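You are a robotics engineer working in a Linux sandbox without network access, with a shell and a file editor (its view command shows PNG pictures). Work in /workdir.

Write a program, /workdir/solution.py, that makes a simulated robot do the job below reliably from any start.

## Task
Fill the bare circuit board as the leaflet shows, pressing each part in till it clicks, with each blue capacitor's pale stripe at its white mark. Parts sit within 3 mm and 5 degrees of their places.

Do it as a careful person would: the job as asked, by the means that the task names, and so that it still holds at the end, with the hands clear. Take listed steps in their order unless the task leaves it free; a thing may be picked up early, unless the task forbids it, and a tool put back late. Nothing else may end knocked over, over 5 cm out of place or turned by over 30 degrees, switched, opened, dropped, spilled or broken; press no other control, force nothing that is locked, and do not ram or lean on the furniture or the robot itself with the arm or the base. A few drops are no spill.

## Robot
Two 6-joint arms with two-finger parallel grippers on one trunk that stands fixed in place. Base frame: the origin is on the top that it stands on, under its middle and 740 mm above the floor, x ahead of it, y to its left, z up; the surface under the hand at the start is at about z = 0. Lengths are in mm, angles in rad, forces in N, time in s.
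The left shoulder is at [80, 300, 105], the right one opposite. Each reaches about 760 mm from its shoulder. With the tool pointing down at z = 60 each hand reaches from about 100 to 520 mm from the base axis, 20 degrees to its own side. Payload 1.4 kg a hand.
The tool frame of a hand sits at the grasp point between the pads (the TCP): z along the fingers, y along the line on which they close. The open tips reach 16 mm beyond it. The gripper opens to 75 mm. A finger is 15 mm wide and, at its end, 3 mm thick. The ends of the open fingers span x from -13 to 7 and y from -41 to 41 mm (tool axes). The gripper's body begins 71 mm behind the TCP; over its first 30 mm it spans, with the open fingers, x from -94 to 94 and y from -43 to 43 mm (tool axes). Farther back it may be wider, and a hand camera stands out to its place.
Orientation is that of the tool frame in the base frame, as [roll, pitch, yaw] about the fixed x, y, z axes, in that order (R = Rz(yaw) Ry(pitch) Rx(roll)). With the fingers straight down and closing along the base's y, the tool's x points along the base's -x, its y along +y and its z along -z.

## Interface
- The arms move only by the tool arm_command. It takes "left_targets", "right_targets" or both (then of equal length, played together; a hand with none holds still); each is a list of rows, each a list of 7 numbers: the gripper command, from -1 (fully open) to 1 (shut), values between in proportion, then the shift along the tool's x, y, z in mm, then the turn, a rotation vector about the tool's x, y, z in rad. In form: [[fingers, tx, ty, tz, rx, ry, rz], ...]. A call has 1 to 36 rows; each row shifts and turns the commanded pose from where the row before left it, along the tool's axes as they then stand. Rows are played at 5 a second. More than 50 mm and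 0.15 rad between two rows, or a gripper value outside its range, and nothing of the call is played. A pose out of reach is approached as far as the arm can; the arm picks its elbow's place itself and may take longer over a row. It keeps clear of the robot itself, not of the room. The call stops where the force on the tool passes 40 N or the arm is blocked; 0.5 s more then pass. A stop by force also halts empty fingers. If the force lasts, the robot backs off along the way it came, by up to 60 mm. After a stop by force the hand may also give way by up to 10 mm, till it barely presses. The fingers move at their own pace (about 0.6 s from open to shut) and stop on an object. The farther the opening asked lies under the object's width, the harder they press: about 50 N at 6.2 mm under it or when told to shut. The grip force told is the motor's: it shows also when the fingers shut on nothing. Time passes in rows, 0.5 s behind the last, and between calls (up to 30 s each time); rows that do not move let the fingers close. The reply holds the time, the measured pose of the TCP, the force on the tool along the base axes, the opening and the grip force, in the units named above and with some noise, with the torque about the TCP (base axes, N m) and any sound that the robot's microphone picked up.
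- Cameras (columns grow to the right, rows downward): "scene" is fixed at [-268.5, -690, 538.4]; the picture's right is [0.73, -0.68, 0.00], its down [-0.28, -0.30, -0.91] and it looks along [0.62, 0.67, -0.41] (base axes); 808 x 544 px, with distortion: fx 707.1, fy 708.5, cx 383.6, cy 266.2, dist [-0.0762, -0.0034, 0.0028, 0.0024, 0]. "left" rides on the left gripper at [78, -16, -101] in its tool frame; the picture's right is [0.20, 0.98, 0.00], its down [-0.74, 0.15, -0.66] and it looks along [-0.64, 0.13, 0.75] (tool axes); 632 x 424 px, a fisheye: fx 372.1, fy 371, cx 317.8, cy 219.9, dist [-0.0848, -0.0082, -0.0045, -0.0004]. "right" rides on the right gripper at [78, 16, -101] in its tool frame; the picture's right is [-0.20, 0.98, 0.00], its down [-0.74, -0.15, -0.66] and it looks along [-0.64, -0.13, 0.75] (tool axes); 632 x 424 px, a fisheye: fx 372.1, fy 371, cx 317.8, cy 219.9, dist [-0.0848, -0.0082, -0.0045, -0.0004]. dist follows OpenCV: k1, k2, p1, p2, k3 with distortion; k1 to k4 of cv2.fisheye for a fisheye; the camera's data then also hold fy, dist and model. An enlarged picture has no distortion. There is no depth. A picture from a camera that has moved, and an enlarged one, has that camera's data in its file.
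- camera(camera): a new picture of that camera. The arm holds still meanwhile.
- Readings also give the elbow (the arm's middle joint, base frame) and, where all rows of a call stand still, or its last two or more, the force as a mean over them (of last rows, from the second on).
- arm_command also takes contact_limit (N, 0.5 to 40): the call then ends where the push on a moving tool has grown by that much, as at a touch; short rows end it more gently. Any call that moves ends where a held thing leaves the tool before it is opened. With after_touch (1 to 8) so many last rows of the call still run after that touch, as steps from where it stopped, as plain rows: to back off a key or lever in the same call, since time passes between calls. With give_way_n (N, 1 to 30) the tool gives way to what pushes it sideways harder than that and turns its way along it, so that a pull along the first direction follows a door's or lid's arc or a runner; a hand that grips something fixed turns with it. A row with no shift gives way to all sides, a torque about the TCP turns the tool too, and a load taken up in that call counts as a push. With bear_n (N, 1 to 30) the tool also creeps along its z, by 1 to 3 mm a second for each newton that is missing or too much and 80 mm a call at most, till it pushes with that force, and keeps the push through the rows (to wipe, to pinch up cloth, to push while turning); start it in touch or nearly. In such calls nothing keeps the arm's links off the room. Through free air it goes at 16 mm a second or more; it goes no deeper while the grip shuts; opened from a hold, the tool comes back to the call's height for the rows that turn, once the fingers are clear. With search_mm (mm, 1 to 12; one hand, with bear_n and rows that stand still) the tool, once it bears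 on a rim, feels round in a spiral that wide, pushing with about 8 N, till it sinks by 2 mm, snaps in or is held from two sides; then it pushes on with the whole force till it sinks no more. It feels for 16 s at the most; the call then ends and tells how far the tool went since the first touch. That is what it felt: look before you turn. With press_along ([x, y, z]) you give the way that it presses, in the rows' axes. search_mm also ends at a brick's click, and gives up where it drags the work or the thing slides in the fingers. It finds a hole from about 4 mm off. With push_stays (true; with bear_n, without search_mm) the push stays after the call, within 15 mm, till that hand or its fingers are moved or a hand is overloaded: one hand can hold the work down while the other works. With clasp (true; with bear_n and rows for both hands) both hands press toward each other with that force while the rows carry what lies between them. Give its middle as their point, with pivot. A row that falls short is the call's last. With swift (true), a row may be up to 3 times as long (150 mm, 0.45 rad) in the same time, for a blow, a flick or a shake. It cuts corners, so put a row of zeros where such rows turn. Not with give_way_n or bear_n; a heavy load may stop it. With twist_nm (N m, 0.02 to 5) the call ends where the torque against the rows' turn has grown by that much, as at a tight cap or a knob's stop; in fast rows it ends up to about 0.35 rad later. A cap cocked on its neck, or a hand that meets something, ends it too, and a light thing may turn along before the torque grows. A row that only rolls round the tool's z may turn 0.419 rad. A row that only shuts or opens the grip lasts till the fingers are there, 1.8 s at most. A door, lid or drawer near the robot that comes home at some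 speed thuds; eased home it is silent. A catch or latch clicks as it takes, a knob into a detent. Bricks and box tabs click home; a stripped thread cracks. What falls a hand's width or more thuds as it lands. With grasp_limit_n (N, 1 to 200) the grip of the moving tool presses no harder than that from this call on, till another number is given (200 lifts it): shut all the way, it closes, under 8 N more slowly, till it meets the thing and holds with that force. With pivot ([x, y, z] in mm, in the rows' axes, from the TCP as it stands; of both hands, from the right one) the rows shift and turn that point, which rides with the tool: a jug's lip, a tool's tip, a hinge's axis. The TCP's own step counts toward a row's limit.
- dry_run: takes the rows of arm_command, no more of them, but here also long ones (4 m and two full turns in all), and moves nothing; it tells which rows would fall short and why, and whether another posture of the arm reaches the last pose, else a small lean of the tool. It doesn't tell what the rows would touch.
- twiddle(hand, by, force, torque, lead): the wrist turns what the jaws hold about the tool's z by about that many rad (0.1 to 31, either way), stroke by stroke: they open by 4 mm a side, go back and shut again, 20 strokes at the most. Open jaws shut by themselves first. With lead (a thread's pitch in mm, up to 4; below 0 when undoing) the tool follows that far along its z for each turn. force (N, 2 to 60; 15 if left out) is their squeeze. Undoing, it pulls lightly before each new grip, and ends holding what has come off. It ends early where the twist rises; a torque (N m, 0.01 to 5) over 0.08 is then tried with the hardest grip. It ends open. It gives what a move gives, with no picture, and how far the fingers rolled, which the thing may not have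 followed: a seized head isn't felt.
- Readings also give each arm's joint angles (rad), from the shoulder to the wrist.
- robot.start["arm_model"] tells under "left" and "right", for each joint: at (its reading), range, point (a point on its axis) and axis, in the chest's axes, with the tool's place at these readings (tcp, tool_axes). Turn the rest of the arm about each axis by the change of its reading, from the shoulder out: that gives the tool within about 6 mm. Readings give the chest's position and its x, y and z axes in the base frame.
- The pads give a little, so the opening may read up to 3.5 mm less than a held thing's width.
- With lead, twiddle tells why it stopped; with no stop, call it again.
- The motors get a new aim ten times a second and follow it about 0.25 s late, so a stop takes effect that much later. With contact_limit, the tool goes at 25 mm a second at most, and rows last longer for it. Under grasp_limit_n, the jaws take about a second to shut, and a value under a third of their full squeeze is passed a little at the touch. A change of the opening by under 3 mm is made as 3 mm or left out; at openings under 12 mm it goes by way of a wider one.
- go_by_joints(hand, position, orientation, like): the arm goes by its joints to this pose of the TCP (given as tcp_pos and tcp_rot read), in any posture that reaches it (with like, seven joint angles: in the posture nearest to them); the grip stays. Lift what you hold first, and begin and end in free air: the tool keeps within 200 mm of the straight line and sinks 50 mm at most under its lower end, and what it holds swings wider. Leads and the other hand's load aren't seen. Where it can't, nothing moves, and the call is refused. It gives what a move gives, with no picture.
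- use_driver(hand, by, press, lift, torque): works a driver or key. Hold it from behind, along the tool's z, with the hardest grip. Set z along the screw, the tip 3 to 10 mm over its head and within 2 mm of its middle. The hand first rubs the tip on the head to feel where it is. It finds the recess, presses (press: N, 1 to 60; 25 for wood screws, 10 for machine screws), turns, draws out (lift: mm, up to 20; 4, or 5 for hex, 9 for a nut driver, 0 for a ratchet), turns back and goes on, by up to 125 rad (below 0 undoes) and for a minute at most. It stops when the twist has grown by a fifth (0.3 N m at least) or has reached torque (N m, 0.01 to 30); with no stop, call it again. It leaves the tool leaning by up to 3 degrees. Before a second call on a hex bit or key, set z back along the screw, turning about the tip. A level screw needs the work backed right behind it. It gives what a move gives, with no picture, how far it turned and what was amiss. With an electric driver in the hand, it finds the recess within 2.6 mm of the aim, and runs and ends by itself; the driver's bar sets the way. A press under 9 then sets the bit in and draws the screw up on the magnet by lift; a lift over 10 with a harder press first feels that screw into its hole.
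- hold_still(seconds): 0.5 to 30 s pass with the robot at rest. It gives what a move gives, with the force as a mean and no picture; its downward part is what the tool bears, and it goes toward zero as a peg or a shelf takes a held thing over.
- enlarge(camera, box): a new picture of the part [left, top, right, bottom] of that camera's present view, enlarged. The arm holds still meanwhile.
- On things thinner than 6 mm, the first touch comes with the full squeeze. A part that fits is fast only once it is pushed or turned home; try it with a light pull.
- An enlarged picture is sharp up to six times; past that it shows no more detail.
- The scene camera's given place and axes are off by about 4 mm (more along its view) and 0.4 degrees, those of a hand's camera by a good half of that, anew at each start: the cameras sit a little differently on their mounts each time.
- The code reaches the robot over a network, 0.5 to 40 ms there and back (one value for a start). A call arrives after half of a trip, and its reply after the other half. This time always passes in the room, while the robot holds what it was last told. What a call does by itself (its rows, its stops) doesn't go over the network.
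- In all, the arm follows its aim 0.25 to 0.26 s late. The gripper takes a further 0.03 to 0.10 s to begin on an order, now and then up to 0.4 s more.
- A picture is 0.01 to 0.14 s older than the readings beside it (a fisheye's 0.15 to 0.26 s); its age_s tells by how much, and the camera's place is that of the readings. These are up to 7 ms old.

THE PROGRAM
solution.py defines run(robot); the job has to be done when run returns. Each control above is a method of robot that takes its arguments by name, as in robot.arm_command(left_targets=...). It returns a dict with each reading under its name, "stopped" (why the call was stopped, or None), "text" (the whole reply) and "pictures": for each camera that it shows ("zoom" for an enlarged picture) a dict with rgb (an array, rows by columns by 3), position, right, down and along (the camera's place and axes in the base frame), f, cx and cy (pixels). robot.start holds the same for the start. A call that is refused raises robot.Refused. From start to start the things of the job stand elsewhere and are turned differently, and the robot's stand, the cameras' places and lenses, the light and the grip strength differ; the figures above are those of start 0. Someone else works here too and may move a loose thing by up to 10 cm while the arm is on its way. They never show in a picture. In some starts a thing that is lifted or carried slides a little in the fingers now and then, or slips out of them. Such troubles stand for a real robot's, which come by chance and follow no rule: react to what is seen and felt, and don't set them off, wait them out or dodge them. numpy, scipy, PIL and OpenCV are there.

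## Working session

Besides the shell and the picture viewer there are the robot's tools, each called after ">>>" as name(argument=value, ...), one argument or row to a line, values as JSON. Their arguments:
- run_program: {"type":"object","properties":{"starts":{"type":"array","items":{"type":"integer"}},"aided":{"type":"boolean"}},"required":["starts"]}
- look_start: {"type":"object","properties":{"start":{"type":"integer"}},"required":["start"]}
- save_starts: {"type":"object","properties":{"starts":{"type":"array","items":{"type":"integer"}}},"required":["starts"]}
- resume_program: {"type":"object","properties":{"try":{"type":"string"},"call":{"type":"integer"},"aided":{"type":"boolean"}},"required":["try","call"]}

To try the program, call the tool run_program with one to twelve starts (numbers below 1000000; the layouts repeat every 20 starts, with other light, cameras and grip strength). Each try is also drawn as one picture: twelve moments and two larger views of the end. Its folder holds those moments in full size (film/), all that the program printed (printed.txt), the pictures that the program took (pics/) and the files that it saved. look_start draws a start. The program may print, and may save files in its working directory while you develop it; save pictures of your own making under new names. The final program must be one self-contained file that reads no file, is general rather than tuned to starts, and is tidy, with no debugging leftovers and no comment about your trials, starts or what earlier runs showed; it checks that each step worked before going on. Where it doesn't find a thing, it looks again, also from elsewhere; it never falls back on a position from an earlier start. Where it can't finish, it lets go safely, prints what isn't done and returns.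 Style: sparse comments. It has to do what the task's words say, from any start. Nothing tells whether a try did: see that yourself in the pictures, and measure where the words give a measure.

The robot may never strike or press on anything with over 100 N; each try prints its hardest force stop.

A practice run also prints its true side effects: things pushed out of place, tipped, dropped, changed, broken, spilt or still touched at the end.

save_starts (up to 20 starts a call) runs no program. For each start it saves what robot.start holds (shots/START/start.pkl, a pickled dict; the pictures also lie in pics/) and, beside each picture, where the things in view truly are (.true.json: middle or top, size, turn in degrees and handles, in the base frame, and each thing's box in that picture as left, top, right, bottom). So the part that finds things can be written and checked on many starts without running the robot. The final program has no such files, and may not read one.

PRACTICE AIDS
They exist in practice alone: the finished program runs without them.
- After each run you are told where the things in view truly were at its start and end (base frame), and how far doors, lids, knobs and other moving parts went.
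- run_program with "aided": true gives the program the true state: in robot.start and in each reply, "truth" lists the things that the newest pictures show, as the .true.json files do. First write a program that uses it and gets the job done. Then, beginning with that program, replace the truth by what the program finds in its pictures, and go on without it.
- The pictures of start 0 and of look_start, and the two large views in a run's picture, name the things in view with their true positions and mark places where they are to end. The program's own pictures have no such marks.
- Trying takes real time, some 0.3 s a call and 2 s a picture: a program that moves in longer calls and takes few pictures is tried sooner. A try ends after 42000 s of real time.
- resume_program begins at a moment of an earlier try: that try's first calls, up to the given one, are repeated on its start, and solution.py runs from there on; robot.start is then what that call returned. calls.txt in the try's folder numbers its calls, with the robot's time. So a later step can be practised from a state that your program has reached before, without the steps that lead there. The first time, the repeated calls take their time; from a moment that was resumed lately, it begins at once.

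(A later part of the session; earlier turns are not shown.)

View /workdir/dev/s1.png

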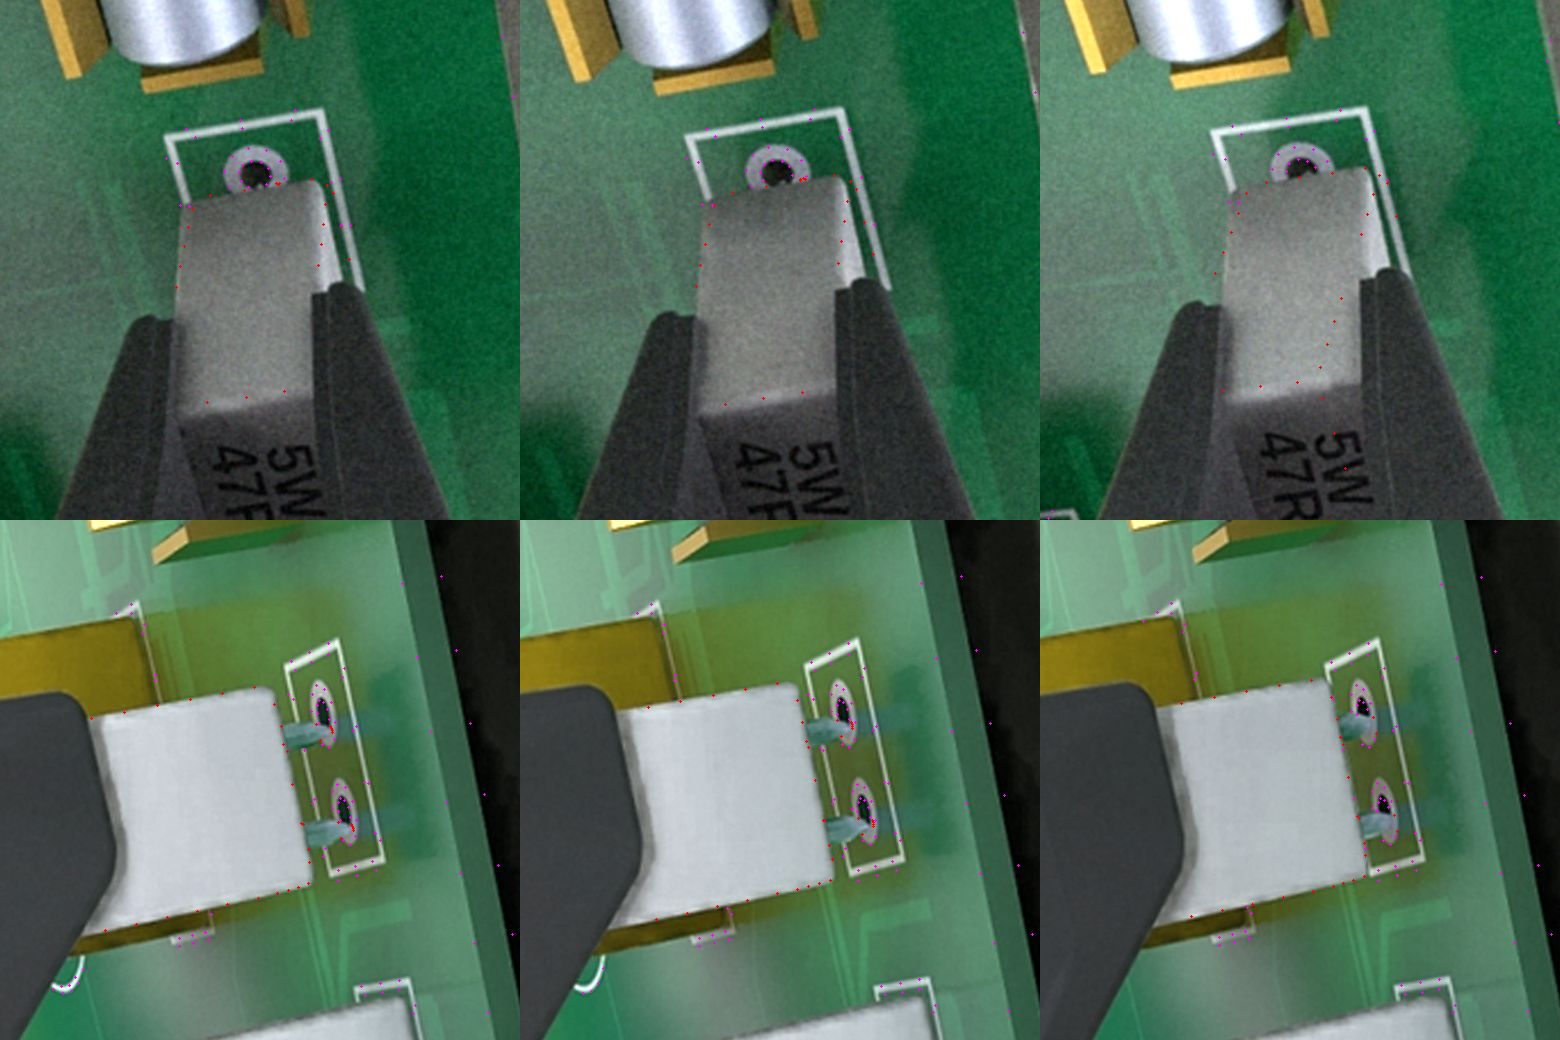

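```bash
cd /workdir && cat src/i_hands.py
```

```text
# ---------------------------------------------------------------- handling a part

DETOUR = 2 * (STICTION + BACKLASH) + .005
PECK_DEPTH = 5.
BEARING = 3.
PRESSES = (6, 11, 16, 21, 26, 30, 34)
FLEX = np.array([0, .8, .8, 5.5, 6, 0]) * 1e-6 * STIFFNESS


def sureness(T, lengths, angle):
    """Information on a pose, from its spreads along the axes of T."""
    out = np.eye(6) / angle ** 2
    out[:3, :3] = T[:3, :3] / np.square(lengths) @ T[:3, :3].T
    return out


def feet(kind):
    """The points of a part that have to find their places on the board."""
    return np.array([(0, y, 5.) for y in (-15, 15)]) if kind is FUSE else np.c_[kind.pins, np.full(len(kind.pins), -PIN)]


class Misfit:
    """How far a part's feet are above and beside their places, for the nearest pose that fills the same place as the goal."""

    def __init__(self, kind, T, goal):
        if kind is FUSE:
            roll = (inv(goal) @ T)[:3, :3]
            goal = goal @ about(kind.middle, [0, 0, 0, 0, np.arctan2(roll[X, Z] - roll[Z, X], roll[X, X] + roll[Z, Z]), 0])
        offsets = apply(T, feet(kind)) - apply(goal, feet(kind))
        self.goal, self.angle = goal, angle_between(T, goal)
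        self.height, self.aside = offsets[:, Z].mean(), norm(offsets[:, :2]).max()
        depth = PIN + 1.2 * (kind is FUSE) - offsets[:, Z].max()
        self.in_line = self.angle < .07 and self.aside < .8 + 1.2 * (depth > .4 and kind is not FUSE) and depth > -2.4
        self.entered = depth > .15 and self.aside < 1 + 1.5 * (depth > 1 + (kind is FUSE)) + (depth > 2.5 and kind is not FUSE)
        self.near = self.angle < .07 and self.aside < 2.8
        self.at_rim = kind is not FUSE and ((norm(offsets[:, :2]) < 3) & (offsets[:, Z] < PIN + 1)).any()


class Hands(Planner):
    def zoom(self, arm, part, T, margin=12.):
        return arm.look(apply(T, part.kind.middle), part.kind.body.radius + margin)

    def track(self, part, T, views, spread, held=False):
        """The part's fit in these views, from where it should be; None if it isn't there."""
        kind, scene = part.kind, self.things(part)
        clues = [Clues(view, scene, apply(T, kind.middle)) for view in views]
        fit = follow_up(kind, T, clues, scene, spread)
        return fit if fit.edges > .3 and (held or fit.edges > .4 and fit.quality > .5) else None

    def way_out(self, arm, T, length=STAND_OFF):
        """Joint positions along the roomiest of some straight ways from a tool pose into free air."""
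        scene = self.obstacles(arm)
        paths = [arm.away(T, length * unit(up * UP - (1 - up) * T[:3, Z])) for up in (1, .5, 0)]
        paths = [np.array(path) for path in paths if len(path) > 1]
        return max(paths, key=lambda path: (arm.gap(path[1:], scene, 5) + 3).sum(), default=np.zeros((0, 6)))

    def withdraw(self, arm):
        path = self.way_out(arm, arm.tool)
        if len(path):
            arm.follow(path[1:])

    @contextlib.contextmanager
    def going_for(self, arm, tool):
        """After a setback on the way to a tool pose, later plans shun it."""
        try:
            yield
        except Setback:
            self.mishaps.append((arm, tool))
            raise

    def come_down(self, arm, T):
        with self.going_for(arm, T):
            path = self.way_out(arm, T)
            if not len(path):
                raise Setback(f'the {arm.name} arm has no way down')
            arm.travel(path[-1], self.obstacles(arm))
            arm.follow(path[-2::-1])

    def let_go(self, arm, wider=5.):
        arm.load = None
        arm.set_opening(max(arm.width + 1 + wider, 12))

    def forget(self, part, near):
        self.loose = [other for other in self.loose if other is not part]
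        self.last_seen = near * (1, 1, 0)

    def spread_fingers(self, part, grip):
        """The opening, and the shift along it, that leave each finger the most room between the part and other things."""
        gaps, tool, best = np.arange(.5, 6.1, .5), part.T @ grip.G, []
        for side in (1, -1):
            points = apply(tool, (FINGER_POINTS + np.multiply.outer(grip.width / 2 + gaps, [[0, 1, 0]])) * (1, side, 1))
            room = clearance(self.things(part), points + 2 * UP, 0, 2.5)
            best.append(gaps[np.argmax(np.minimum(gaps, room) + .05 * gaps)])
        return min(grip.width + sum(best), OPEN), (best[0] - best[1]) / 2

    def close_on(self, arm, part, T, grip, aside=0.):
        """From the stand-off, bring the open fingers round the part at pose T and shut them."""
        goal = T @ grip.G @ shift(y=aside)
        clear = min(TIP + 3 - apply(inv(grip.G), part.kind.bulk.corners)[:, Z].min(), STAND_OFF)
        for back in (clear, 0):
            arm.glide(goal @ shift(z=-back))
            miss = arm.settle(goal @ shift(z=-back), 10 * UP)
        if miss < 2.5:
            arm.set_opening(0)
        if miss >= 2.5 or abs(arm.width + 1 - grip.width) > 2.5:
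            arm.set_opening(max(arm.width + 4, grip.width + 6))
            arm.glide(goal @ shift(z=-STAND_OFF))
            raise Setback(f'the {arm.name} hand did not get hold of the {part.kind.name}')

    def note_grip(self, arm, part, T):
        part.grip = inv(arm.tool) @ T
        part.hold.G = inv(part.grip)[None]

    def take_on(self, arm, part, grip):
        self.loose = [other for other in self.loose if other is not part]
        arm.load, arm.other.load, part.hold = part, None, grip[None]
        part.hold.cost = np.zeros(1)
        self.note_grip(arm, part, arm.tool @ inv(grip.G))

    def check_grip(self, arm):
        """See how the part sits in the fingers; one picture tells little of its distance."""
        part = arm.load
        view = self.zoom(arm, part, arm.tool @ part.grip)
        T = arm.tool @ part.grip
        fit = self.track(part, T, [view], sureness(arm.tool, (1.2, .6, 1.2), .05), True)
        if fit:
            was, now = apply(T, part.kind.middle), apply(fit.each[0], part.kind.middle)
            ray = unit(now - view.eye)
            farther, most = (now - was) @ ray, .5 + norm(np.cross(now - was, ray))
            self.note_grip(arm, part, pose(position=(np.clip(farther, -most, most) - farther) * ray) @ fit.each[0])

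    def confirm(self, arm, part):
        """The lying part's pose as the hand over it sees it. One that is hard to see from there has to be found twice more."""
        kind = part.kind
        fit = self.track(part, part.T, [self.zoom(arm, part, part.T)], sureness(np.eye(4), (2.5, 2.5, 1), .06))
        if fit and same_pose(kind, fit.each[0], part.T, 9, .2 if fit.edges > .5 else .08):
            return fit.each[0]
        if sum(other.kind is kind and same_pose(kind, other.T, part.T, 2, .1) for other in self.unseen) > 1:
            return part.T
        self.unseen.append(part)
        raise Setback(f'the {kind.name} is not where it was')

    def pick(self, arm, part, grip):
        self.make_room(arm)
        arm.opening, aside = self.spread_fingers(part, grip)
        with self.going_for(arm, part.T @ grip.G):
            arm.travel(arm.joints_for(part.T @ grip.G @ shift(y=aside, z=-STAND_OFF)), self.obstacles(arm))
            try:
                self.close_on(arm, part, self.confirm(arm, part), grip, aside)
            except Setback:
                self.forget(part, part.middle)
                raise
        self.take_on(arm, part, grip)
        self.withdraw(arm)
        self.check_grip(arm)

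    def hand_over(self, part, leg):
        giver, taker, grip = leg.giver, leg.taker, leg.second
        self.make_room(giver)
        giver.travel(giver.joints_for(leg.meeting @ inv(part.grip)), self.obstacles(giver))
        taker.opening = min(grip.width + 8, OPEN)
        taker.travel(taker.joints_for(giver.tool @ part.grip @ grip.G @ shift(z=-STAND_OFF)), self.obstacles(taker))
        before = part.grip
        views = [self.zoom(arm, part, giver.tool @ part.grip, 16) for arm in (taker, giver)]
        views[0].sureness = np.linalg.inv(np.linalg.inv(views[0].sureness) + np.diag(np.repeat([1.5, .008], 3) ** 2))
        fit = self.track(part, giver.tool @ part.grip, views, sureness(giver.tool, (1.2, .6, 1.2), .05), True)
        if not fit:
            raise Setback(f'the {part.kind.name} was not seen in the {giver.name} hand')
        self.note_grip(giver, part, fit.each[1])
        rooms = [hands_apart(giver, Grips(inv(held)[None], part.hold.width, *[None] * 3), taker, grip[None], 8)[0, 0]
                 for held in (before, part.grip)]
        if not same_pose(part.kind, before, part.grip, 6, .25) or rooms[1] < min(rooms[0] - .7, 1):
            raise Setback(f'the {part.kind.name} has shifted in the fingers')
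        self.close_on(taker, part, fit.each[0], grip)
        self.let_go(giver, 8)
        self.take_on(taker, part, grip)
        giver.glide(giver.tool @ shift(z=-STAND_OFF - 6))
        self.check_grip(taker)
        self.park(giver)

    def put_down(self, arm, part, goal):
        self.make_room(arm)
        T = goal @ inv(part.grip)
        self.come_down(arm, shift(z=5) @ T)
        arm.settle(shift(z=5) @ T, within=1.5)
        arm.glide(shift(z=-1.5) @ T)
        part.T = arm.tool @ part.grip
        part.T[Z, 3] = goal[Z, 3]
        self.loose.append(part)
        self.let_go(arm, 8)
        self.withdraw(arm)
        fit = self.track(part, part.T, [self.zoom(arm, part, part.T)], sureness(np.eye(4), (2.5, 2.5, .5), .08))
        if not fit or unlikely(part.kind, fit.T, self.things(part)) > 1:
            self.forget(part, part.middle)
        else:
            part.T = resting(part.kind, fit.T, self.things(part))

    def fix_of(self, arm):
        """The motion that takes the arm's camera from where it is reckoned to be to where its picture shows it."""
        return self.sight(arm, unsure=True).T @ inv(arm.tool @ arm.lens())

    def watch(self, arm, part, goal, fixes):
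        """Bring the other arm's camera to where it sees the part over its place, from across the holder's view."""
        kind, watcher = part.kind, arm.other
        centre = apply(goal, kind.middle / 2) + 6 * UP
        down, near = arm.joints_for(shift(z=[0, 1]) @ goal @ inv(part.grip))
        up = down + (PIN + 15) * (near - down)
        pressed = np.array([up, down, down + PRESSES[2] * pressing(down, apply(part.grip, feet(kind).mean(0)))])
        qs, cameras = watcher.outlooks(centre, (170, 350), (14, 55), 24000)
        eyes, own = cameras[:, :3, 3], unit((arm.tool @ arm.lens())[:3, 3] - centre)
        rays = unit(eyes - centre)
        cost = 2 * (rays @ own) ** 2 + (1 + (kind is CHOKE)) * (unit(rays[:, :2]) @ unit(own[:2])) ** 2 + norm(eyes - centre) / 400
        if kind is CAPACITOR:
            # One of the two cameras should face the stripe.
            cost += 1.5 * np.clip(np.minimum(rays[:, X], own[X]) + .4, 0, .6)
        order = np.argsort(cost)[:4000]
        order = order[watcher.berth(qs[order], pressed) >= 18]
        order = order[watcher.gap(qs[order], self.obstacles(watcher) + arm.bodies(up)[-3:], 18) >= 18][:900]
        order = order[watcher.body_gap(qs[order], [body for q in pressed for body in arm.bodies(q)]) > 10]
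        order = [i for i in order[::len(order) // 250 + 1] if arm.body_gap(pressed, watcher.bodies(qs[i])).min() > 10]
        scene = self.things() + arm.bodies(down + PIN * (near - down))
        telling = kind.points[(kind.points[:, Z] < 4) | (kind is not CHOKE)]
        telling = apply(shift(z=PIN) @ goal, np.concatenate([telling[::len(telling) // 25], *[feet(kind)] * 3]))
        around = circle(kind.size[:2].max() / 2 + 8, BOARD_TOP + 1, *goal[:2, 3], 16)
        order.sort(key=lambda i: cost[i] - 3 * in_sight(scene, eyes[i], telling).mean() - in_sight(scene, eyes[i], around).mean())
        with contextlib.suppress(Setback):
            if self.visit(watcher, qs[order], 18) is not None:
                fixes[watcher] = self.fix_of(watcher)

    def dismiss(self, watcher, fixes):
        fixes.pop(watcher, None)
        with contextlib.suppress(Setback):
            self.park(watcher)

    def gauge(self, arm, part, goal, fixes):
        """The held part's fit over the board; fixes keeps what each camera's pose had to be corrected by."""
        views = []
        for each, fix in fixes.items():
            view = each.look(apply(inv(fix) @ goal, part.kind.middle / 2) + 5 * UP, part.kind.body.radius + 26)
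            told, view.T = view.T, fix @ view.T
            if not self.anchor(view, False, LANDMARKS[:1], .47):
                view.sureness = view.sureness / 9
            fixes[each] = view.T @ inv(told)
            views.append(view)
        return self.track(part, fixes[arm] @ arm.tool @ part.grip, views, sureness(arm.tool, (1.2, .8, 1.2), .05), True)

    def peck(self, arm, aim, height):
        """Rise, and come down on the aim with every joint turning the same way each time."""
        lift = arm.joints_for(shift(z=1) @ arm.tool_at(aim)) - aim
        sides = np.where(np.abs(lift) > 3e-4, np.sign(lift), (1, -1, -1, 1, 1, 1))
        top = aim + sides * np.maximum(DETOUR - 9 * np.abs(lift), 0)
        top = top + lift * (18 - arm.tool_at(top)[Z, 3] + arm.tool_at(aim)[Z, 3])
        rise = [arm.q + mm * lift for mm in (0, 4, 9, 13)] if height < PIN + 3 else []
        arm.play(rise + [top, top] + [aim + mm * lift for mm in (18, 17, 14, 11, 9, 7.2, 5.4, 4, 2.7, 1.6, .7, 0, 0)])

    def press(self, arm, part, miss, fixes, clicks):
        """Push straight down, harder and harder, till the part clicks; tells whether its pins were in their holes."""
        tool, base, trim, entered = arm.tool, arm.q, np.zeros(6), miss.entered
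        foot = apply(part.grip, feet(part.kind).mean(0))
        push = pressing(base, foot)
        with contextlib.suppress(Setback):
            for force in PRESSES:
                if force == PRESSES[2]:
                    self.dismiss(arm.other, fixes)
                aim = base + force * push + trim
                arm.play([*np.linspace(arm.aim, aim, 6)[1:], aim])
                if arm.clicks > clicks:
                    break
                flex = force * push * FLEX
                bent = arm.tool_at(arm.q - flex)
                if force == PRESSES[1] and not entered:
                    fit = self.gauge(arm, part, miss.goal, {**fixes, arm: fixes[arm] @ bent @ inv(arm.tool)})
                    entered = fit and Misfit(part.kind, fit.T, miss.goal).entered
                    if not entered:
                        break
                sunk = np.clip(apply(tool, foot) - apply(bent, foot), 0, 7)[Z]
                base = arm.joints_for(shift(z=-sunk) @ tool) + flex
                trim[3:] += .7 * (base - arm.q)[3:]
        arm.play([*np.linspace(arm.aim, arm.q + 2 * push, 8)[1:], arm.q])
        return entered

    def slide(self, arm, part, T, miss, hardest):
        """Draw the pins over the board towards their holes, harder and harder, till they sink in or have passed them."""
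        foot, start = apply(part.grip, feet(part.kind).mean(0)), arm.tool
        target = miss.goal @ inv(T) @ start
        begin, end = apply(start, foot), apply(target, foot) + PIN * UP
        way, pull = unit((end - begin) * (1, 1, 0)), np.zeros(3)
        base = arm.joints_for(pose(position=begin - apply(target, foot)) @ target)
        for _ in np.arange(0, hardest, .4):
            push = pressing(base, foot, pull - BEARING * UP)
            arm.play([base + push] * 2)
            # The pads and the joints' play give, so the readings run ahead of the pins.
            left = end - apply(arm.tool_at(arm.q - push * FLEX), foot) + .6 * pull
            if left[Z] > 1 or left @ way < -.8:
                break
            pull += .4 * unit(left * (1, 1, 0) + 1.5 * way)
        arm.play([arm.q + BEARING * pressing(base, foot)] * 2)

    def comes_free(self, arm, part, miss, fixes):
        """Raise the pins just off the board. If they stick at their holes the board comes along, and they go back down."""
        tool, down, foot = arm.tool, arm.q, apply(part.grip, feet(part.kind).mean(0))
        for rise in (1.6, 2.6):
            arm.settle(shift(z=rise) @ tool, foot, .5)
            fit = self.gauge(arm, part, miss.goal, fixes)
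            if fit and Misfit(part.kind, fit.T, miss.goal).height > max(miss.height + .8, PIN + .5):
                return True
        arm.play([down + BEARING * pressing(down, foot)] * 4)
        return False

    def drive_home(self, arm, part, goal, fixes):
        """Set the part down lightly, see by how much it misses, and try again till it can be pressed in."""
        kind, clicks, pecks, forced, slides, fit = part.kind, arm.clicks, 0, 0, 0, None
        aim = arm.joints_for(inv(fixes[arm]) @ shift(z=PIN + 1) @ goal @ inv(part.grip))
        self.peck(arm, aim, PIN + 9)
        landed = arm.q
        while True:
            fit = self.gauge(arm, part, goal, fixes) or forced and fit
            if not fit:
                self.watch(arm, part, goal, fixes)
                fit = self.gauge(arm, part, goal, fixes)
            if not fit:
                raise Setback(f'the {kind.name} was not seen over its place')
            self.note_grip(arm, part, inv(fixes[arm]) @ fit.each[0])
            miss, tool = Misfit(kind, fit.T, goal), arm.tool
            goal = miss.goal
            if miss.entered and forced:
                if forced > 3 or forced > 2 and miss.height < .5:
                    return fit.T, miss.height < .5
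                # A part that is held askew jams; let go for a moment, it settles into its holes.
                arm.set_opening(max(arm.width + 6, 12))
                arm.set_opening(0)
            scatter = .06 * max(pecks - 4, 0)
            if miss.entered or miss.in_line and not forced or arm.clicks > clicks:
                entered = self.press(arm, part, miss, fixes, clicks)
                if arm.clicks > clicks:
                    return goal, True
                if entered:
                    forced += 1
                    self.watch(arm, part, goal, fixes)
                    continue
                scatter = .5
            if miss.at_rim and slides < 11 and (slides % 3 < 2 and miss.near or not self.comes_free(arm, part, miss, fixes)):
                self.slide(arm, part, fit.T, miss, min(3.4 + .6 * slides, 7.5))
                slides += 1
                continue
            if pecks == 12:
                self.mishaps.append((arm, arm.tool))
                raise Setback(f'the {kind.name} did not go into its place')
            if miss.angle > .4 or not len(self.holds(arm, part, goal, part.hold, True, 2)):
                raise Setback(f'the {kind.name} has shifted in the fingers')
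            motion = shift(*RANDOM.normal(0, scatter, 2), miss.height) @ goal @ inv(fit.T)
            aim = aim + (arm.joints_for(motion @ tool) - landed) * (1 if pecks < 2 else .75)
            above = Misfit(kind, arm.tool_at(aim) @ inv(tool) @ fit.T, goal).height
            aim = arm.joints_for(shift(z=(PIN - PECK_DEPTH if miss.aside < 6 else PIN + 1) - above) @ arm.tool_at(aim))
            self.peck(arm, aim, miss.height)
            landed, pecks, forced, slides = arm.q, pecks + 1, 0, 0

    def push_home(self, part, goal):
        """Press on the top of a part that stands in its place but has not clicked."""
        T = pose(position=part.middle - part.kind.middle)
        options = {arm: self.holds(arm, part, T, pokes_on(part.kind), True, .7) for arm in self.arms}
        leg = cheapest(Leg(pokes.cost[0], arm, pokes[0], T) for arm, pokes in options.items() if len(pokes))
        if not leg:
            raise Setback(f'there is no way to press on the {part.kind.name}')
        arm, clicks, tool = leg.giver, leg.giver.clicks, T @ leg.first.G
        self.make_room(arm)
        arm.set_opening(0)
        self.come_down(arm, shift(z=12) @ tool)
        tool = inv(self.fix_of(arm)) @ tool
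        arm.glide(shift(z=3) @ tool)
        arm.settle(shift(z=3) @ tool, TIP * UP)
        arm.glide(shift(z=-1) @ tool)
        part.grip = inv(leg.first.G)
        self.press(arm, part, Misfit(part.kind, T, T), {}, clicks)
        if arm.clicks > clicks:
            part.T, part.fast = goal, True
        self.mishaps.append((arm, tool))
        self.withdraw(arm)
        if not part.fast and not self.track(part, part.T, [self.zoom(arm, part, part.T)], sureness(T, (1, 1, 2), .03), True):
            self.seated.remove(part)
            self.forget(part, part.middle)
            raise Setback(f'the {part.kind.name} has come out of its place')

    def insert(self, arm, part, leg):
        self.make_room(arm)
        self.come_down(arm, shift(z=PIN + 10) @ leg.goal @ inv(part.grip))
        fixes = {arm: self.fix_of(arm)}
        self.watch(arm, part, leg.goal, fixes)
        part.T, part.fast = self.drive_home(arm, part, leg.goal, fixes)
        part.place = leg.place
        self.seated.append(part)
        self.let_go(arm)
        self.dismiss(arm.other, fixes)
        self.withdraw(arm)
        for _ in range(2):
            if not part.fast:
                self.push_home(part, leg.goal)
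```

```bash
cd /workdir && cat src/j_job.py src/g_cell.py
```

```text
# ---------------------------------------------------------------- the job

EASES = (0, .7, 1.4)


class Job(Hands):
    def __init__(self, robot):
        super().__init__(robot)
        self.last_seen, self.in_the_way, self.vain_searches = None, None, 0

    def begin(self):
        for arm in self.arms:
            if not arm.parked and not arm.sightings:
                arm.follow([arm.q - (0, .15, .05, 0, 0, 0)])
            arm.opening = 0
        for arm in self.arms:
            self.park(arm)
        self.survey()

    def open_places(self):
        return [place for place in LEAFLET if not any(part.place is place for part in self.seated)]

    @property
    def held(self):
        return [arm.load for arm in self.arms if arm.load]

    def look_round(self, centre, radius):
        area, views = SEARCH_AREA[self.within_reach(SEARCH_AREA) & (norm(SEARCH_AREA - centre) < radius)], []
        for arm in sorted(self.arms, key=lambda arm: arm.parked):
            mine = area[(area[:, Y] * arm.side > -30) | (radius < 150)]
            if len(mine) and (not views or radius >= 150):
                self.make_room(arm)
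                arm.opening = 0
                views += self.scan(arm, mine)
        if views:
            self.search(views, area)

    def find_again(self):
        """Look for a part that has moved or fallen, in wider and wider circles."""
        near, self.last_seen, count = self.last_seen, None, len(self.loose)
        for radius in (45, 130, 260):
            if len(self.loose) == count and self.missing():
                self.look_round(near, radius)

    def find(self, kind):
        """Look all over for a part; one that was taken for a like one is looked at anew."""
        alike = {other for _, kinds, *_ in SIGNS if kind in kinds for other in kinds}
        for doubted in ((), alike):
            self.loose = [part for part in self.loose if part.kind not in doubted]
            self.look_round(np.zeros(3), np.inf)
            if any(part.kind is kind for part in self.loose):
                return
        self.vain_searches += 1
        raise Setback(f'no {kind.name} was found')

    def set_aside(self, part):
        """The next move that takes a part to a free spot."""
        for steady, ease in itertools.product((True, False), EASES):
            starts = self.starts(part, ease)
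            leg = (self.leg(part, starts, self.rests(part, 60, steady), lambda arm: [], False, ease) if steady or self.held else
                   cheapest(Leg(grips.cost[0], arm, grips[0], None) for arm, grips in starts.items()))
            if leg:
                break
        else:
            self.in_the_way, self.mishaps = None, []
            if not self.held:
                self.forget(part, part.middle)
            raise Setback(f'there is no way to set the {part.kind.name} aside')
        if self.held:
            self.in_the_way = None
            self.put_down(leg.giver, part, leg.goal)
        else:
            self.pick(leg.giver, part, leg.first)

    def neighbour(self, parts):
        """A loose part that may be keeping the hands off these."""
        gaps = {other: min(clearance([(other.kind.bulk, other.T)], apply(part.T, part.kind.points), 0, 50) for part in parts)
                for other in self.loose if other not in parts}
        return min((other for other, gap in gaps.items() if gap < 45), key=gaps.get, default=None)

    def step(self, places):
        """Do the next move towards filling one of these places, which are all for one kind of part."""
        kind = places[0][0]
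        if self.last_seen is not None and not self.held:
            return self.find_again()
        strays = [part for part in self.held + self.loose if part is self.in_the_way or part.kind is not kind
                  and (part in self.held or (np.abs(part.middle[:2]) < (70, 100)).all())]
        if strays and (not self.held or strays[0] in self.held):
            return self.set_aside(strays[0])
        parts = self.held or [part for part in self.loose if part.kind is kind]
        if not parts:
            return self.find(kind)
        for ease in EASES[len(self.held):]:
            leg, part = self.plan(parts, places, ease)
            if leg:
                break
        else:
            self.in_the_way = not self.held and self.neighbour(parts) or parts[0]
            raise Setback(f'there is no way to handle the {kind.name}')
        if not self.held:
            self.pick(leg.giver, part, leg.first)
        elif leg.taker:
            self.hand_over(part, leg)
        elif leg.place:
            self.insert(leg.giver, part, leg)
        else:
            self.put_down(leg.giver, part, leg.goal)

    def recover(self):
        """Find out what each hand still holds, and bring the hands into free air."""
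        for arm in sorted(self.arms, key=lambda arm: arm.load is not None):
            with contextlib.suppress(Setback):
                arm.set_opening(arm.opening)
                if arm.load and arm.width < arm.load.hold.width[0] - 6:
                    self.forget(arm.load, arm.tool[:3, 3])
                    arm.load = None
                if not arm.load and arm.width > arm.opening + 2:
                    self.let_go(arm, 8)
                for _ in range(2):
                    if arm.gap(arm.q[None], self.obstacles(arm))[0] < 10:
                        self.withdraw(arm)
                if arm.load:
                    self.check_grip(arm)

    def attempt(self, action, *arguments):
        troubles = Setback, ValueError, IndexError, cv2.error, self.robot.Refused
        try:
            action(*arguments)
            return True
        except troubles as trouble:
            print(trouble)
            with contextlib.suppress(*troubles):
                self.recover()
            return False

    def fill(self, kind):
        """Fill the open places of one kind, as long as that gets anywhere."""
        setbacks = steps = self.vain_searches = 0
        while (setbacks < 24 and steps < 90 and self.vain_searches < 5
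               and (places := [place for place in self.open_places() if place[0] is kind])):
            done, steps = len(self.seated), steps + 1
            if not self.attempt(self.step, places):
                setbacks += 1
                if self.held and setbacks % 3 == 0:
                    self.in_the_way = self.held[0]
            if len(self.seated) > done:
                setbacks = steps = 0

    def work(self):
        if self.surveyed or any(self.attempt(self.begin) for _ in range(3)):
            for kind in KINDS * 2:
                self.fill(kind)

    def lay_down(self, arm):
        """Lower what the hand holds onto whatever is under it."""
        path = np.array([arm.q, *arm.away(arm.tool, -400 * UP)])
        room = arm.gap(path, self.obstacles(arm), 5)
        arm.follow(path[:1 + np.argmax(np.r_[room[1:], 0] < 1)])
        self.let_go(arm, 8)
        self.withdraw(arm)

    def finish(self):
        for _ in range(3):
            if self.held:
                self.attempt(self.set_aside, self.held[0])
        for arm in self.arms:
            if arm.load:
                self.attempt(self.lay_down, arm)
        for arm in self.arms * 2:
            self.attempt(self.park, arm)
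        for kind, x, y in self.open_places() + [part.place for part in self.seated if not part.fast]:
            print(f'Not done: the {kind.name} at ({x}, {y}) mm from the middle of the board.')


def run(robot):
    cv2.setNumThreads(1)
    job = Job(robot)
    job.work()
    job.finish()


# ---------------------------------------------------------------- finding the parts

SEARCH_AREA = grid(np.arange(-290., 251, 20), np.arange(-420., 421, 20), [12.])
GOOD_FIT = .5


class Part:
    def __init__(self, kind, T):
        self.kind, self.T = kind, T
        self.grip = self.hold = self.place = self.fast = None

    @property
    def middle(self):
        return apply(self.T, self.kind.middle)


class Cell:
    """What is known of the work place, and the looking that it comes from."""

    def __init__(self, robot):
        self.robot = robot
        self.arms = [Arm(robot, name) for name in SIDE]
        self.arms[0].other, self.arms[1].other = self.arms[::-1]
        self.loose, self.seated, self.mishaps, self.unseen, self.in_vain = [], [], [], [], []
        self.surveyed = False

    def things(self, without=None):
        return FURNITURE + [(part.kind.body, part.T) for part in self.loose + self.seated if part is not without]

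    def fixed(self, arm):
        return [(ROOM, arm.stand @ inv(arm.foot))]

    def obstacles(self, arm, without=None):
        unseen = [] if self.surveyed else [(Body([box(1400, 1400, (0, 75), 'other')]), np.eye(4))]
        return self.things(without) + self.fixed(arm) + unseen + arm.other.bodies() + arm.other.carried()

    def park(self, arm):
        if not arm.parked:
            arm.travel(arm.home, self.obstacles(arm))

    def make_room(self, arm):
        """Park the other arm, if need be after getting out of its way."""
        try:
            self.park(arm.other)
        except Setback:
            self.park(arm)
            self.park(arm.other)

    def visit(self, arm, choices, margin=25.):
        """Go to the first of these joint positions that has room and a free way; returns its index."""
        scene = self.obstacles(arm)
        for at in range(0, min(len(choices), 400), 20):
            for index in at + np.flatnonzero(arm.gap(choices[at:at + 20], scene, margin) >= margin)[:2]:
                if path := arm.route(choices[index], scene):
                    arm.travel(choices[index], scene, path)
                    return index
        return None

    def anchor(self, view, unsure=False, furniture=LANDMARKS, least=.3):
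        """Anchor a view on the furniture and the seated parts, if need be from farther off."""
        scene = self.things() + [item for arm in self.arms for item in arm.carried()]
        landmarks, reaches = furniture + [(part.kind.bulk, part.T) for part in self.seated], (4, 3, 3, 2, 1.2, .8, .6)
        agreed = None if unsure else anchor(view, scene, landmarks, reaches, least)
        return agreed or anchor(view, scene, landmarks, (5, 5) + reaches, .3 if unsure else .36, search=True)

    def sight(self, arm, point=None, radius=None, unsure=False):
        """Take a picture, anchor it on the furniture, and add it to the arm's calibration."""
        view = arm.look(point, radius)
        agreed = self.anchor(view, unsure)
        if agreed and agreed[1] > 150:
            arm.learn(view, agreed[0])
        return view

    def calibrate(self, arm):
        """Look at the board from different postures till the arm's errors are known."""
        centre, views = BOARD_TOP * UP, []
        for attempt in range(24):
            found = len(arm.sightings)
            if found:
                qs, _ = arm.outlooks(centre, (190, 310), (42, 85))
                slopes = arm.camera_slopes(qs[:250])[1] * np.repeat([1, 250], 3)[:, None]
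                order = np.argsort(-np.einsum('nij,jk,nik->n', slopes, arm.doubt, slopes) * (1 if found > 1 else -1))
            else:
                qs, _ = arm.outlooks(centre + RANDOM.normal(0, 15 * attempt, 3) * (1, 1, 0), (290, 340), (55, 85))
                order = np.argsort(arm.tool_at(qs)[:, X, 3] - arm.tool_at(qs)[:, Z, 3])
            if self.visit(arm, qs[order], 28 if found > 2 else 40) is None:
                continue
            views.append(arm.look())
            information = locate_board(views[-1], 40 if found > 1 else 200)
            if information is not None:
                arm.learn(views[-1], information)
            if len(arm.sightings) == 8:
                break
        else:
            raise Setback(f'the {arm.name} hand did not find the board')
        guesses, arm.sightings = [arm.tool_at(view.q) @ arm.lens() for view in views], []
        for view, guess in zip(views, guesses):
            view.T = guess
            information = locate_board(view, 10)
            if information is not None:
                arm.learn(view, information)
        if not arm.other.sightings:
            arm.other.base = arm.stand @ inv(arm.foot) @ arm.other.foot
        return views

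    def covered(self, arm, cameras, points):
        """Which of the points each camera pose shows well, clear of the hand's own fingers."""
        local = apply(inv(cameras), points)
        pixels = arm.wide.project_local(local)
        steep = (cameras[:, None, Z, 3] - points[:, Z]) > .6 * norm(local)
        fingertip = arm.wide.project_local(apply(inv(arm.lens()), TIP * UP))
        clear = pixels[..., 1] < fingertip[1] - 25 + .55 * np.maximum(np.abs(pixels[..., 0] - fingertip[0]) - 15 - 1.4 * arm.width, 0)
        return arm.wide.holds(pixels, 15) & clear & steep & (norm(local) < 380)

    def scan(self, arm, points, times=2):
        """Wide pictures that between them show the points so many times."""
        qs, cameras = arm.outlooks(points, (200, 320), (50, 88), 3000)
        keep = arm.gap(qs, self.obstacles(arm), 25) >= 25
        qs, shown = qs[keep], self.covered(arm, cameras[keep], points)
        wanted, views = times * shown.any(0).astype(float), []
        while len(qs) and (shown @ wanted).max() > min(12, .1 * len(points)):
            order = np.argsort(-(shown @ wanted))
            index = self.visit(arm, qs[order])
            if index is None:
                break
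            views.append(self.sight(arm))
            wanted = np.maximum(wanted - shown[order[index]], 0)
            keep = norm(arm.tool_at(qs)[:, :3, 3] - arm.tool[:3, 3]) > 40
            qs, shown = qs[keep], shown[keep]
        return views

    def close_up(self, arm, point, radius, before, without=None):
        """An enlarged picture of a place, from a direction unlike those of the views before."""
        qs, cameras = arm.outlooks(point, (175, 290), (38, 75), 6000)
        if not len(qs):
            return None
        offsets = cameras[:, :3, 3] - point
        alike = np.max([unit(offsets) @ unit(view.eye - point) for view in before] + [0 * qs[:, 0]], 0)
        order = np.argsort(3 * alike + .25 * np.abs(qs - arm.q).max(1) + norm(offsets) / 400)[:1500]
        order = order[arm.gap(qs[order], self.obstacles(arm), 20) >= 20]
        blockers = [(body, np.eye(4)) for body in (TENT, BOARD, FIXTURE)] + self.things(without)[len(FURNITURE):]
        order = [i for i in order[:90] if in_sight(blockers, cameras[i, :3, 3], point[None], 12)[0]
                 and in_sight(arm.bodies(qs[i])[:2], cameras[i, :3, 3], point[None])[0]]
        if self.visit(arm, qs[order], 20) is None:
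            return None
        return self.sight(arm, point, radius)

    def inspect(self, point, kinds, radius, without=None):
        """Look at a place from several sides; returns the best fit of these kinds and the views."""
        scene, views, fit = self.things(without), [], None
        arms = sorted(self.arms, key=lambda arm: abs(norm(arm.stand[:2, 3] - point[:2]) - 340) + 80 * arm.parked)
        for count in (3, 4, 5):
            while arms and len(views) < count:
                self.make_room(arms[0])
                view = self.close_up(arms[0], point, radius, views, without)
                if view is None:
                    arms.pop(0)
                else:
                    views.append(view)
            if len(views) < (count if fit else 1):
                break
            clues = [Clues(view, scene, point) for view in views]
            fits = sorted((recognise(kind, clues, scene, point) for kind in kinds), key=lambda fit: -fit.merit)
            fit, *others = [fit for fit in fits if fit.quality > max(other.quality for other in fits) - .45]
            fit.lead = min([fit.lead] + [fit.merit - other.merit for other in others])
            if fit.quality < GOOD_FIT - .2 or fit.quality > GOOD_FIT + .1 and fit.lead > 30:
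                break
            point, arms = apply(fit.T, fit.kind.middle), arms[::-1]
        return fit, views

    def missing(self):
        found = [part.kind for part in self.loose + self.seated + [arm.load for arm in self.arms if arm.load]]
        return [kind for kind in KINDS for _ in range(sum(k is kind for k, _, _ in LEAFLET) - found.count(kind))]

    def within_reach(self, points):
        x, y, _ = apply(self.arms[0].foot @ inv(self.arms[0].stand), points).T
        return (x > 108) & (np.abs(y) < 560)

    def times_in_vain(self, point, kinds, since=0):
        return sum(set(kinds) <= set(same) and norm(point - place) < 20 for place, same in self.in_vain[since:])

    def leads(self, views, area):
        """What these views show and the scene doesn't explain, the strongest first; each inspection in vain weakens a lead."""
        found = [(strength * .8 ** self.times_in_vain(point, sign[1]), point, sign)
                 for strength, point, sign in (strangers(views, self.things(), area) if self.missing() else []) if self.within_reach(point)]
        return sorted(found, key=lambda lead: -lead[0])

    def search(self, views, area):
        """Till no part is missing, inspect all the clear leads, one side after the other, and then a few faint ones."""
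        def follow(lead):
            _, point, (_, kinds, radius, _) = lead
            if (set(kinds) & set(self.missing()) and clearance(self.things()[len(FURNITURE):], point[None]) > 3
                    and not self.times_in_vain(point, kinds, earlier)):
                fit, _ = self.inspect(point, kinds, 2.2 * radius + 26)
                if fit and fit.quality > GOOD_FIT + .2 * (fit.lead < 15):
                    self.loose.append(Part(fit.kind, resting(fit.kind, fit.T, self.things())))
                else:
                    self.in_vain.append((point, kinds))

        earlier = len(self.in_vain)
        clear = [lead for lead in self.leads(views, area)[:40] if lead[0] > 1]
        for lead in sorted(clear, key=lambda lead: (lead[1][Y] > -40, SIGNS.index(lead[2]))):
            follow(lead)
        most = len(self.in_vain) + 6
        for lead in self.leads(views, area):
            if len(self.in_vain) < most:
                follow(lead)

    def survey(self):
        views = []
        for arm in self.arms:
            own = self.calibrate(arm)
            own += self.scan(arm, SEARCH_AREA[(SEARCH_AREA[:, Y] * arm.side > -30) & self.within_reach(SEARCH_AREA)])
            arm.gain[:] = white_balance(own, FURNITURE)
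            self.park(arm)
            views += own
        self.search(views, SEARCH_AREA)
        self.surveyed = True
```

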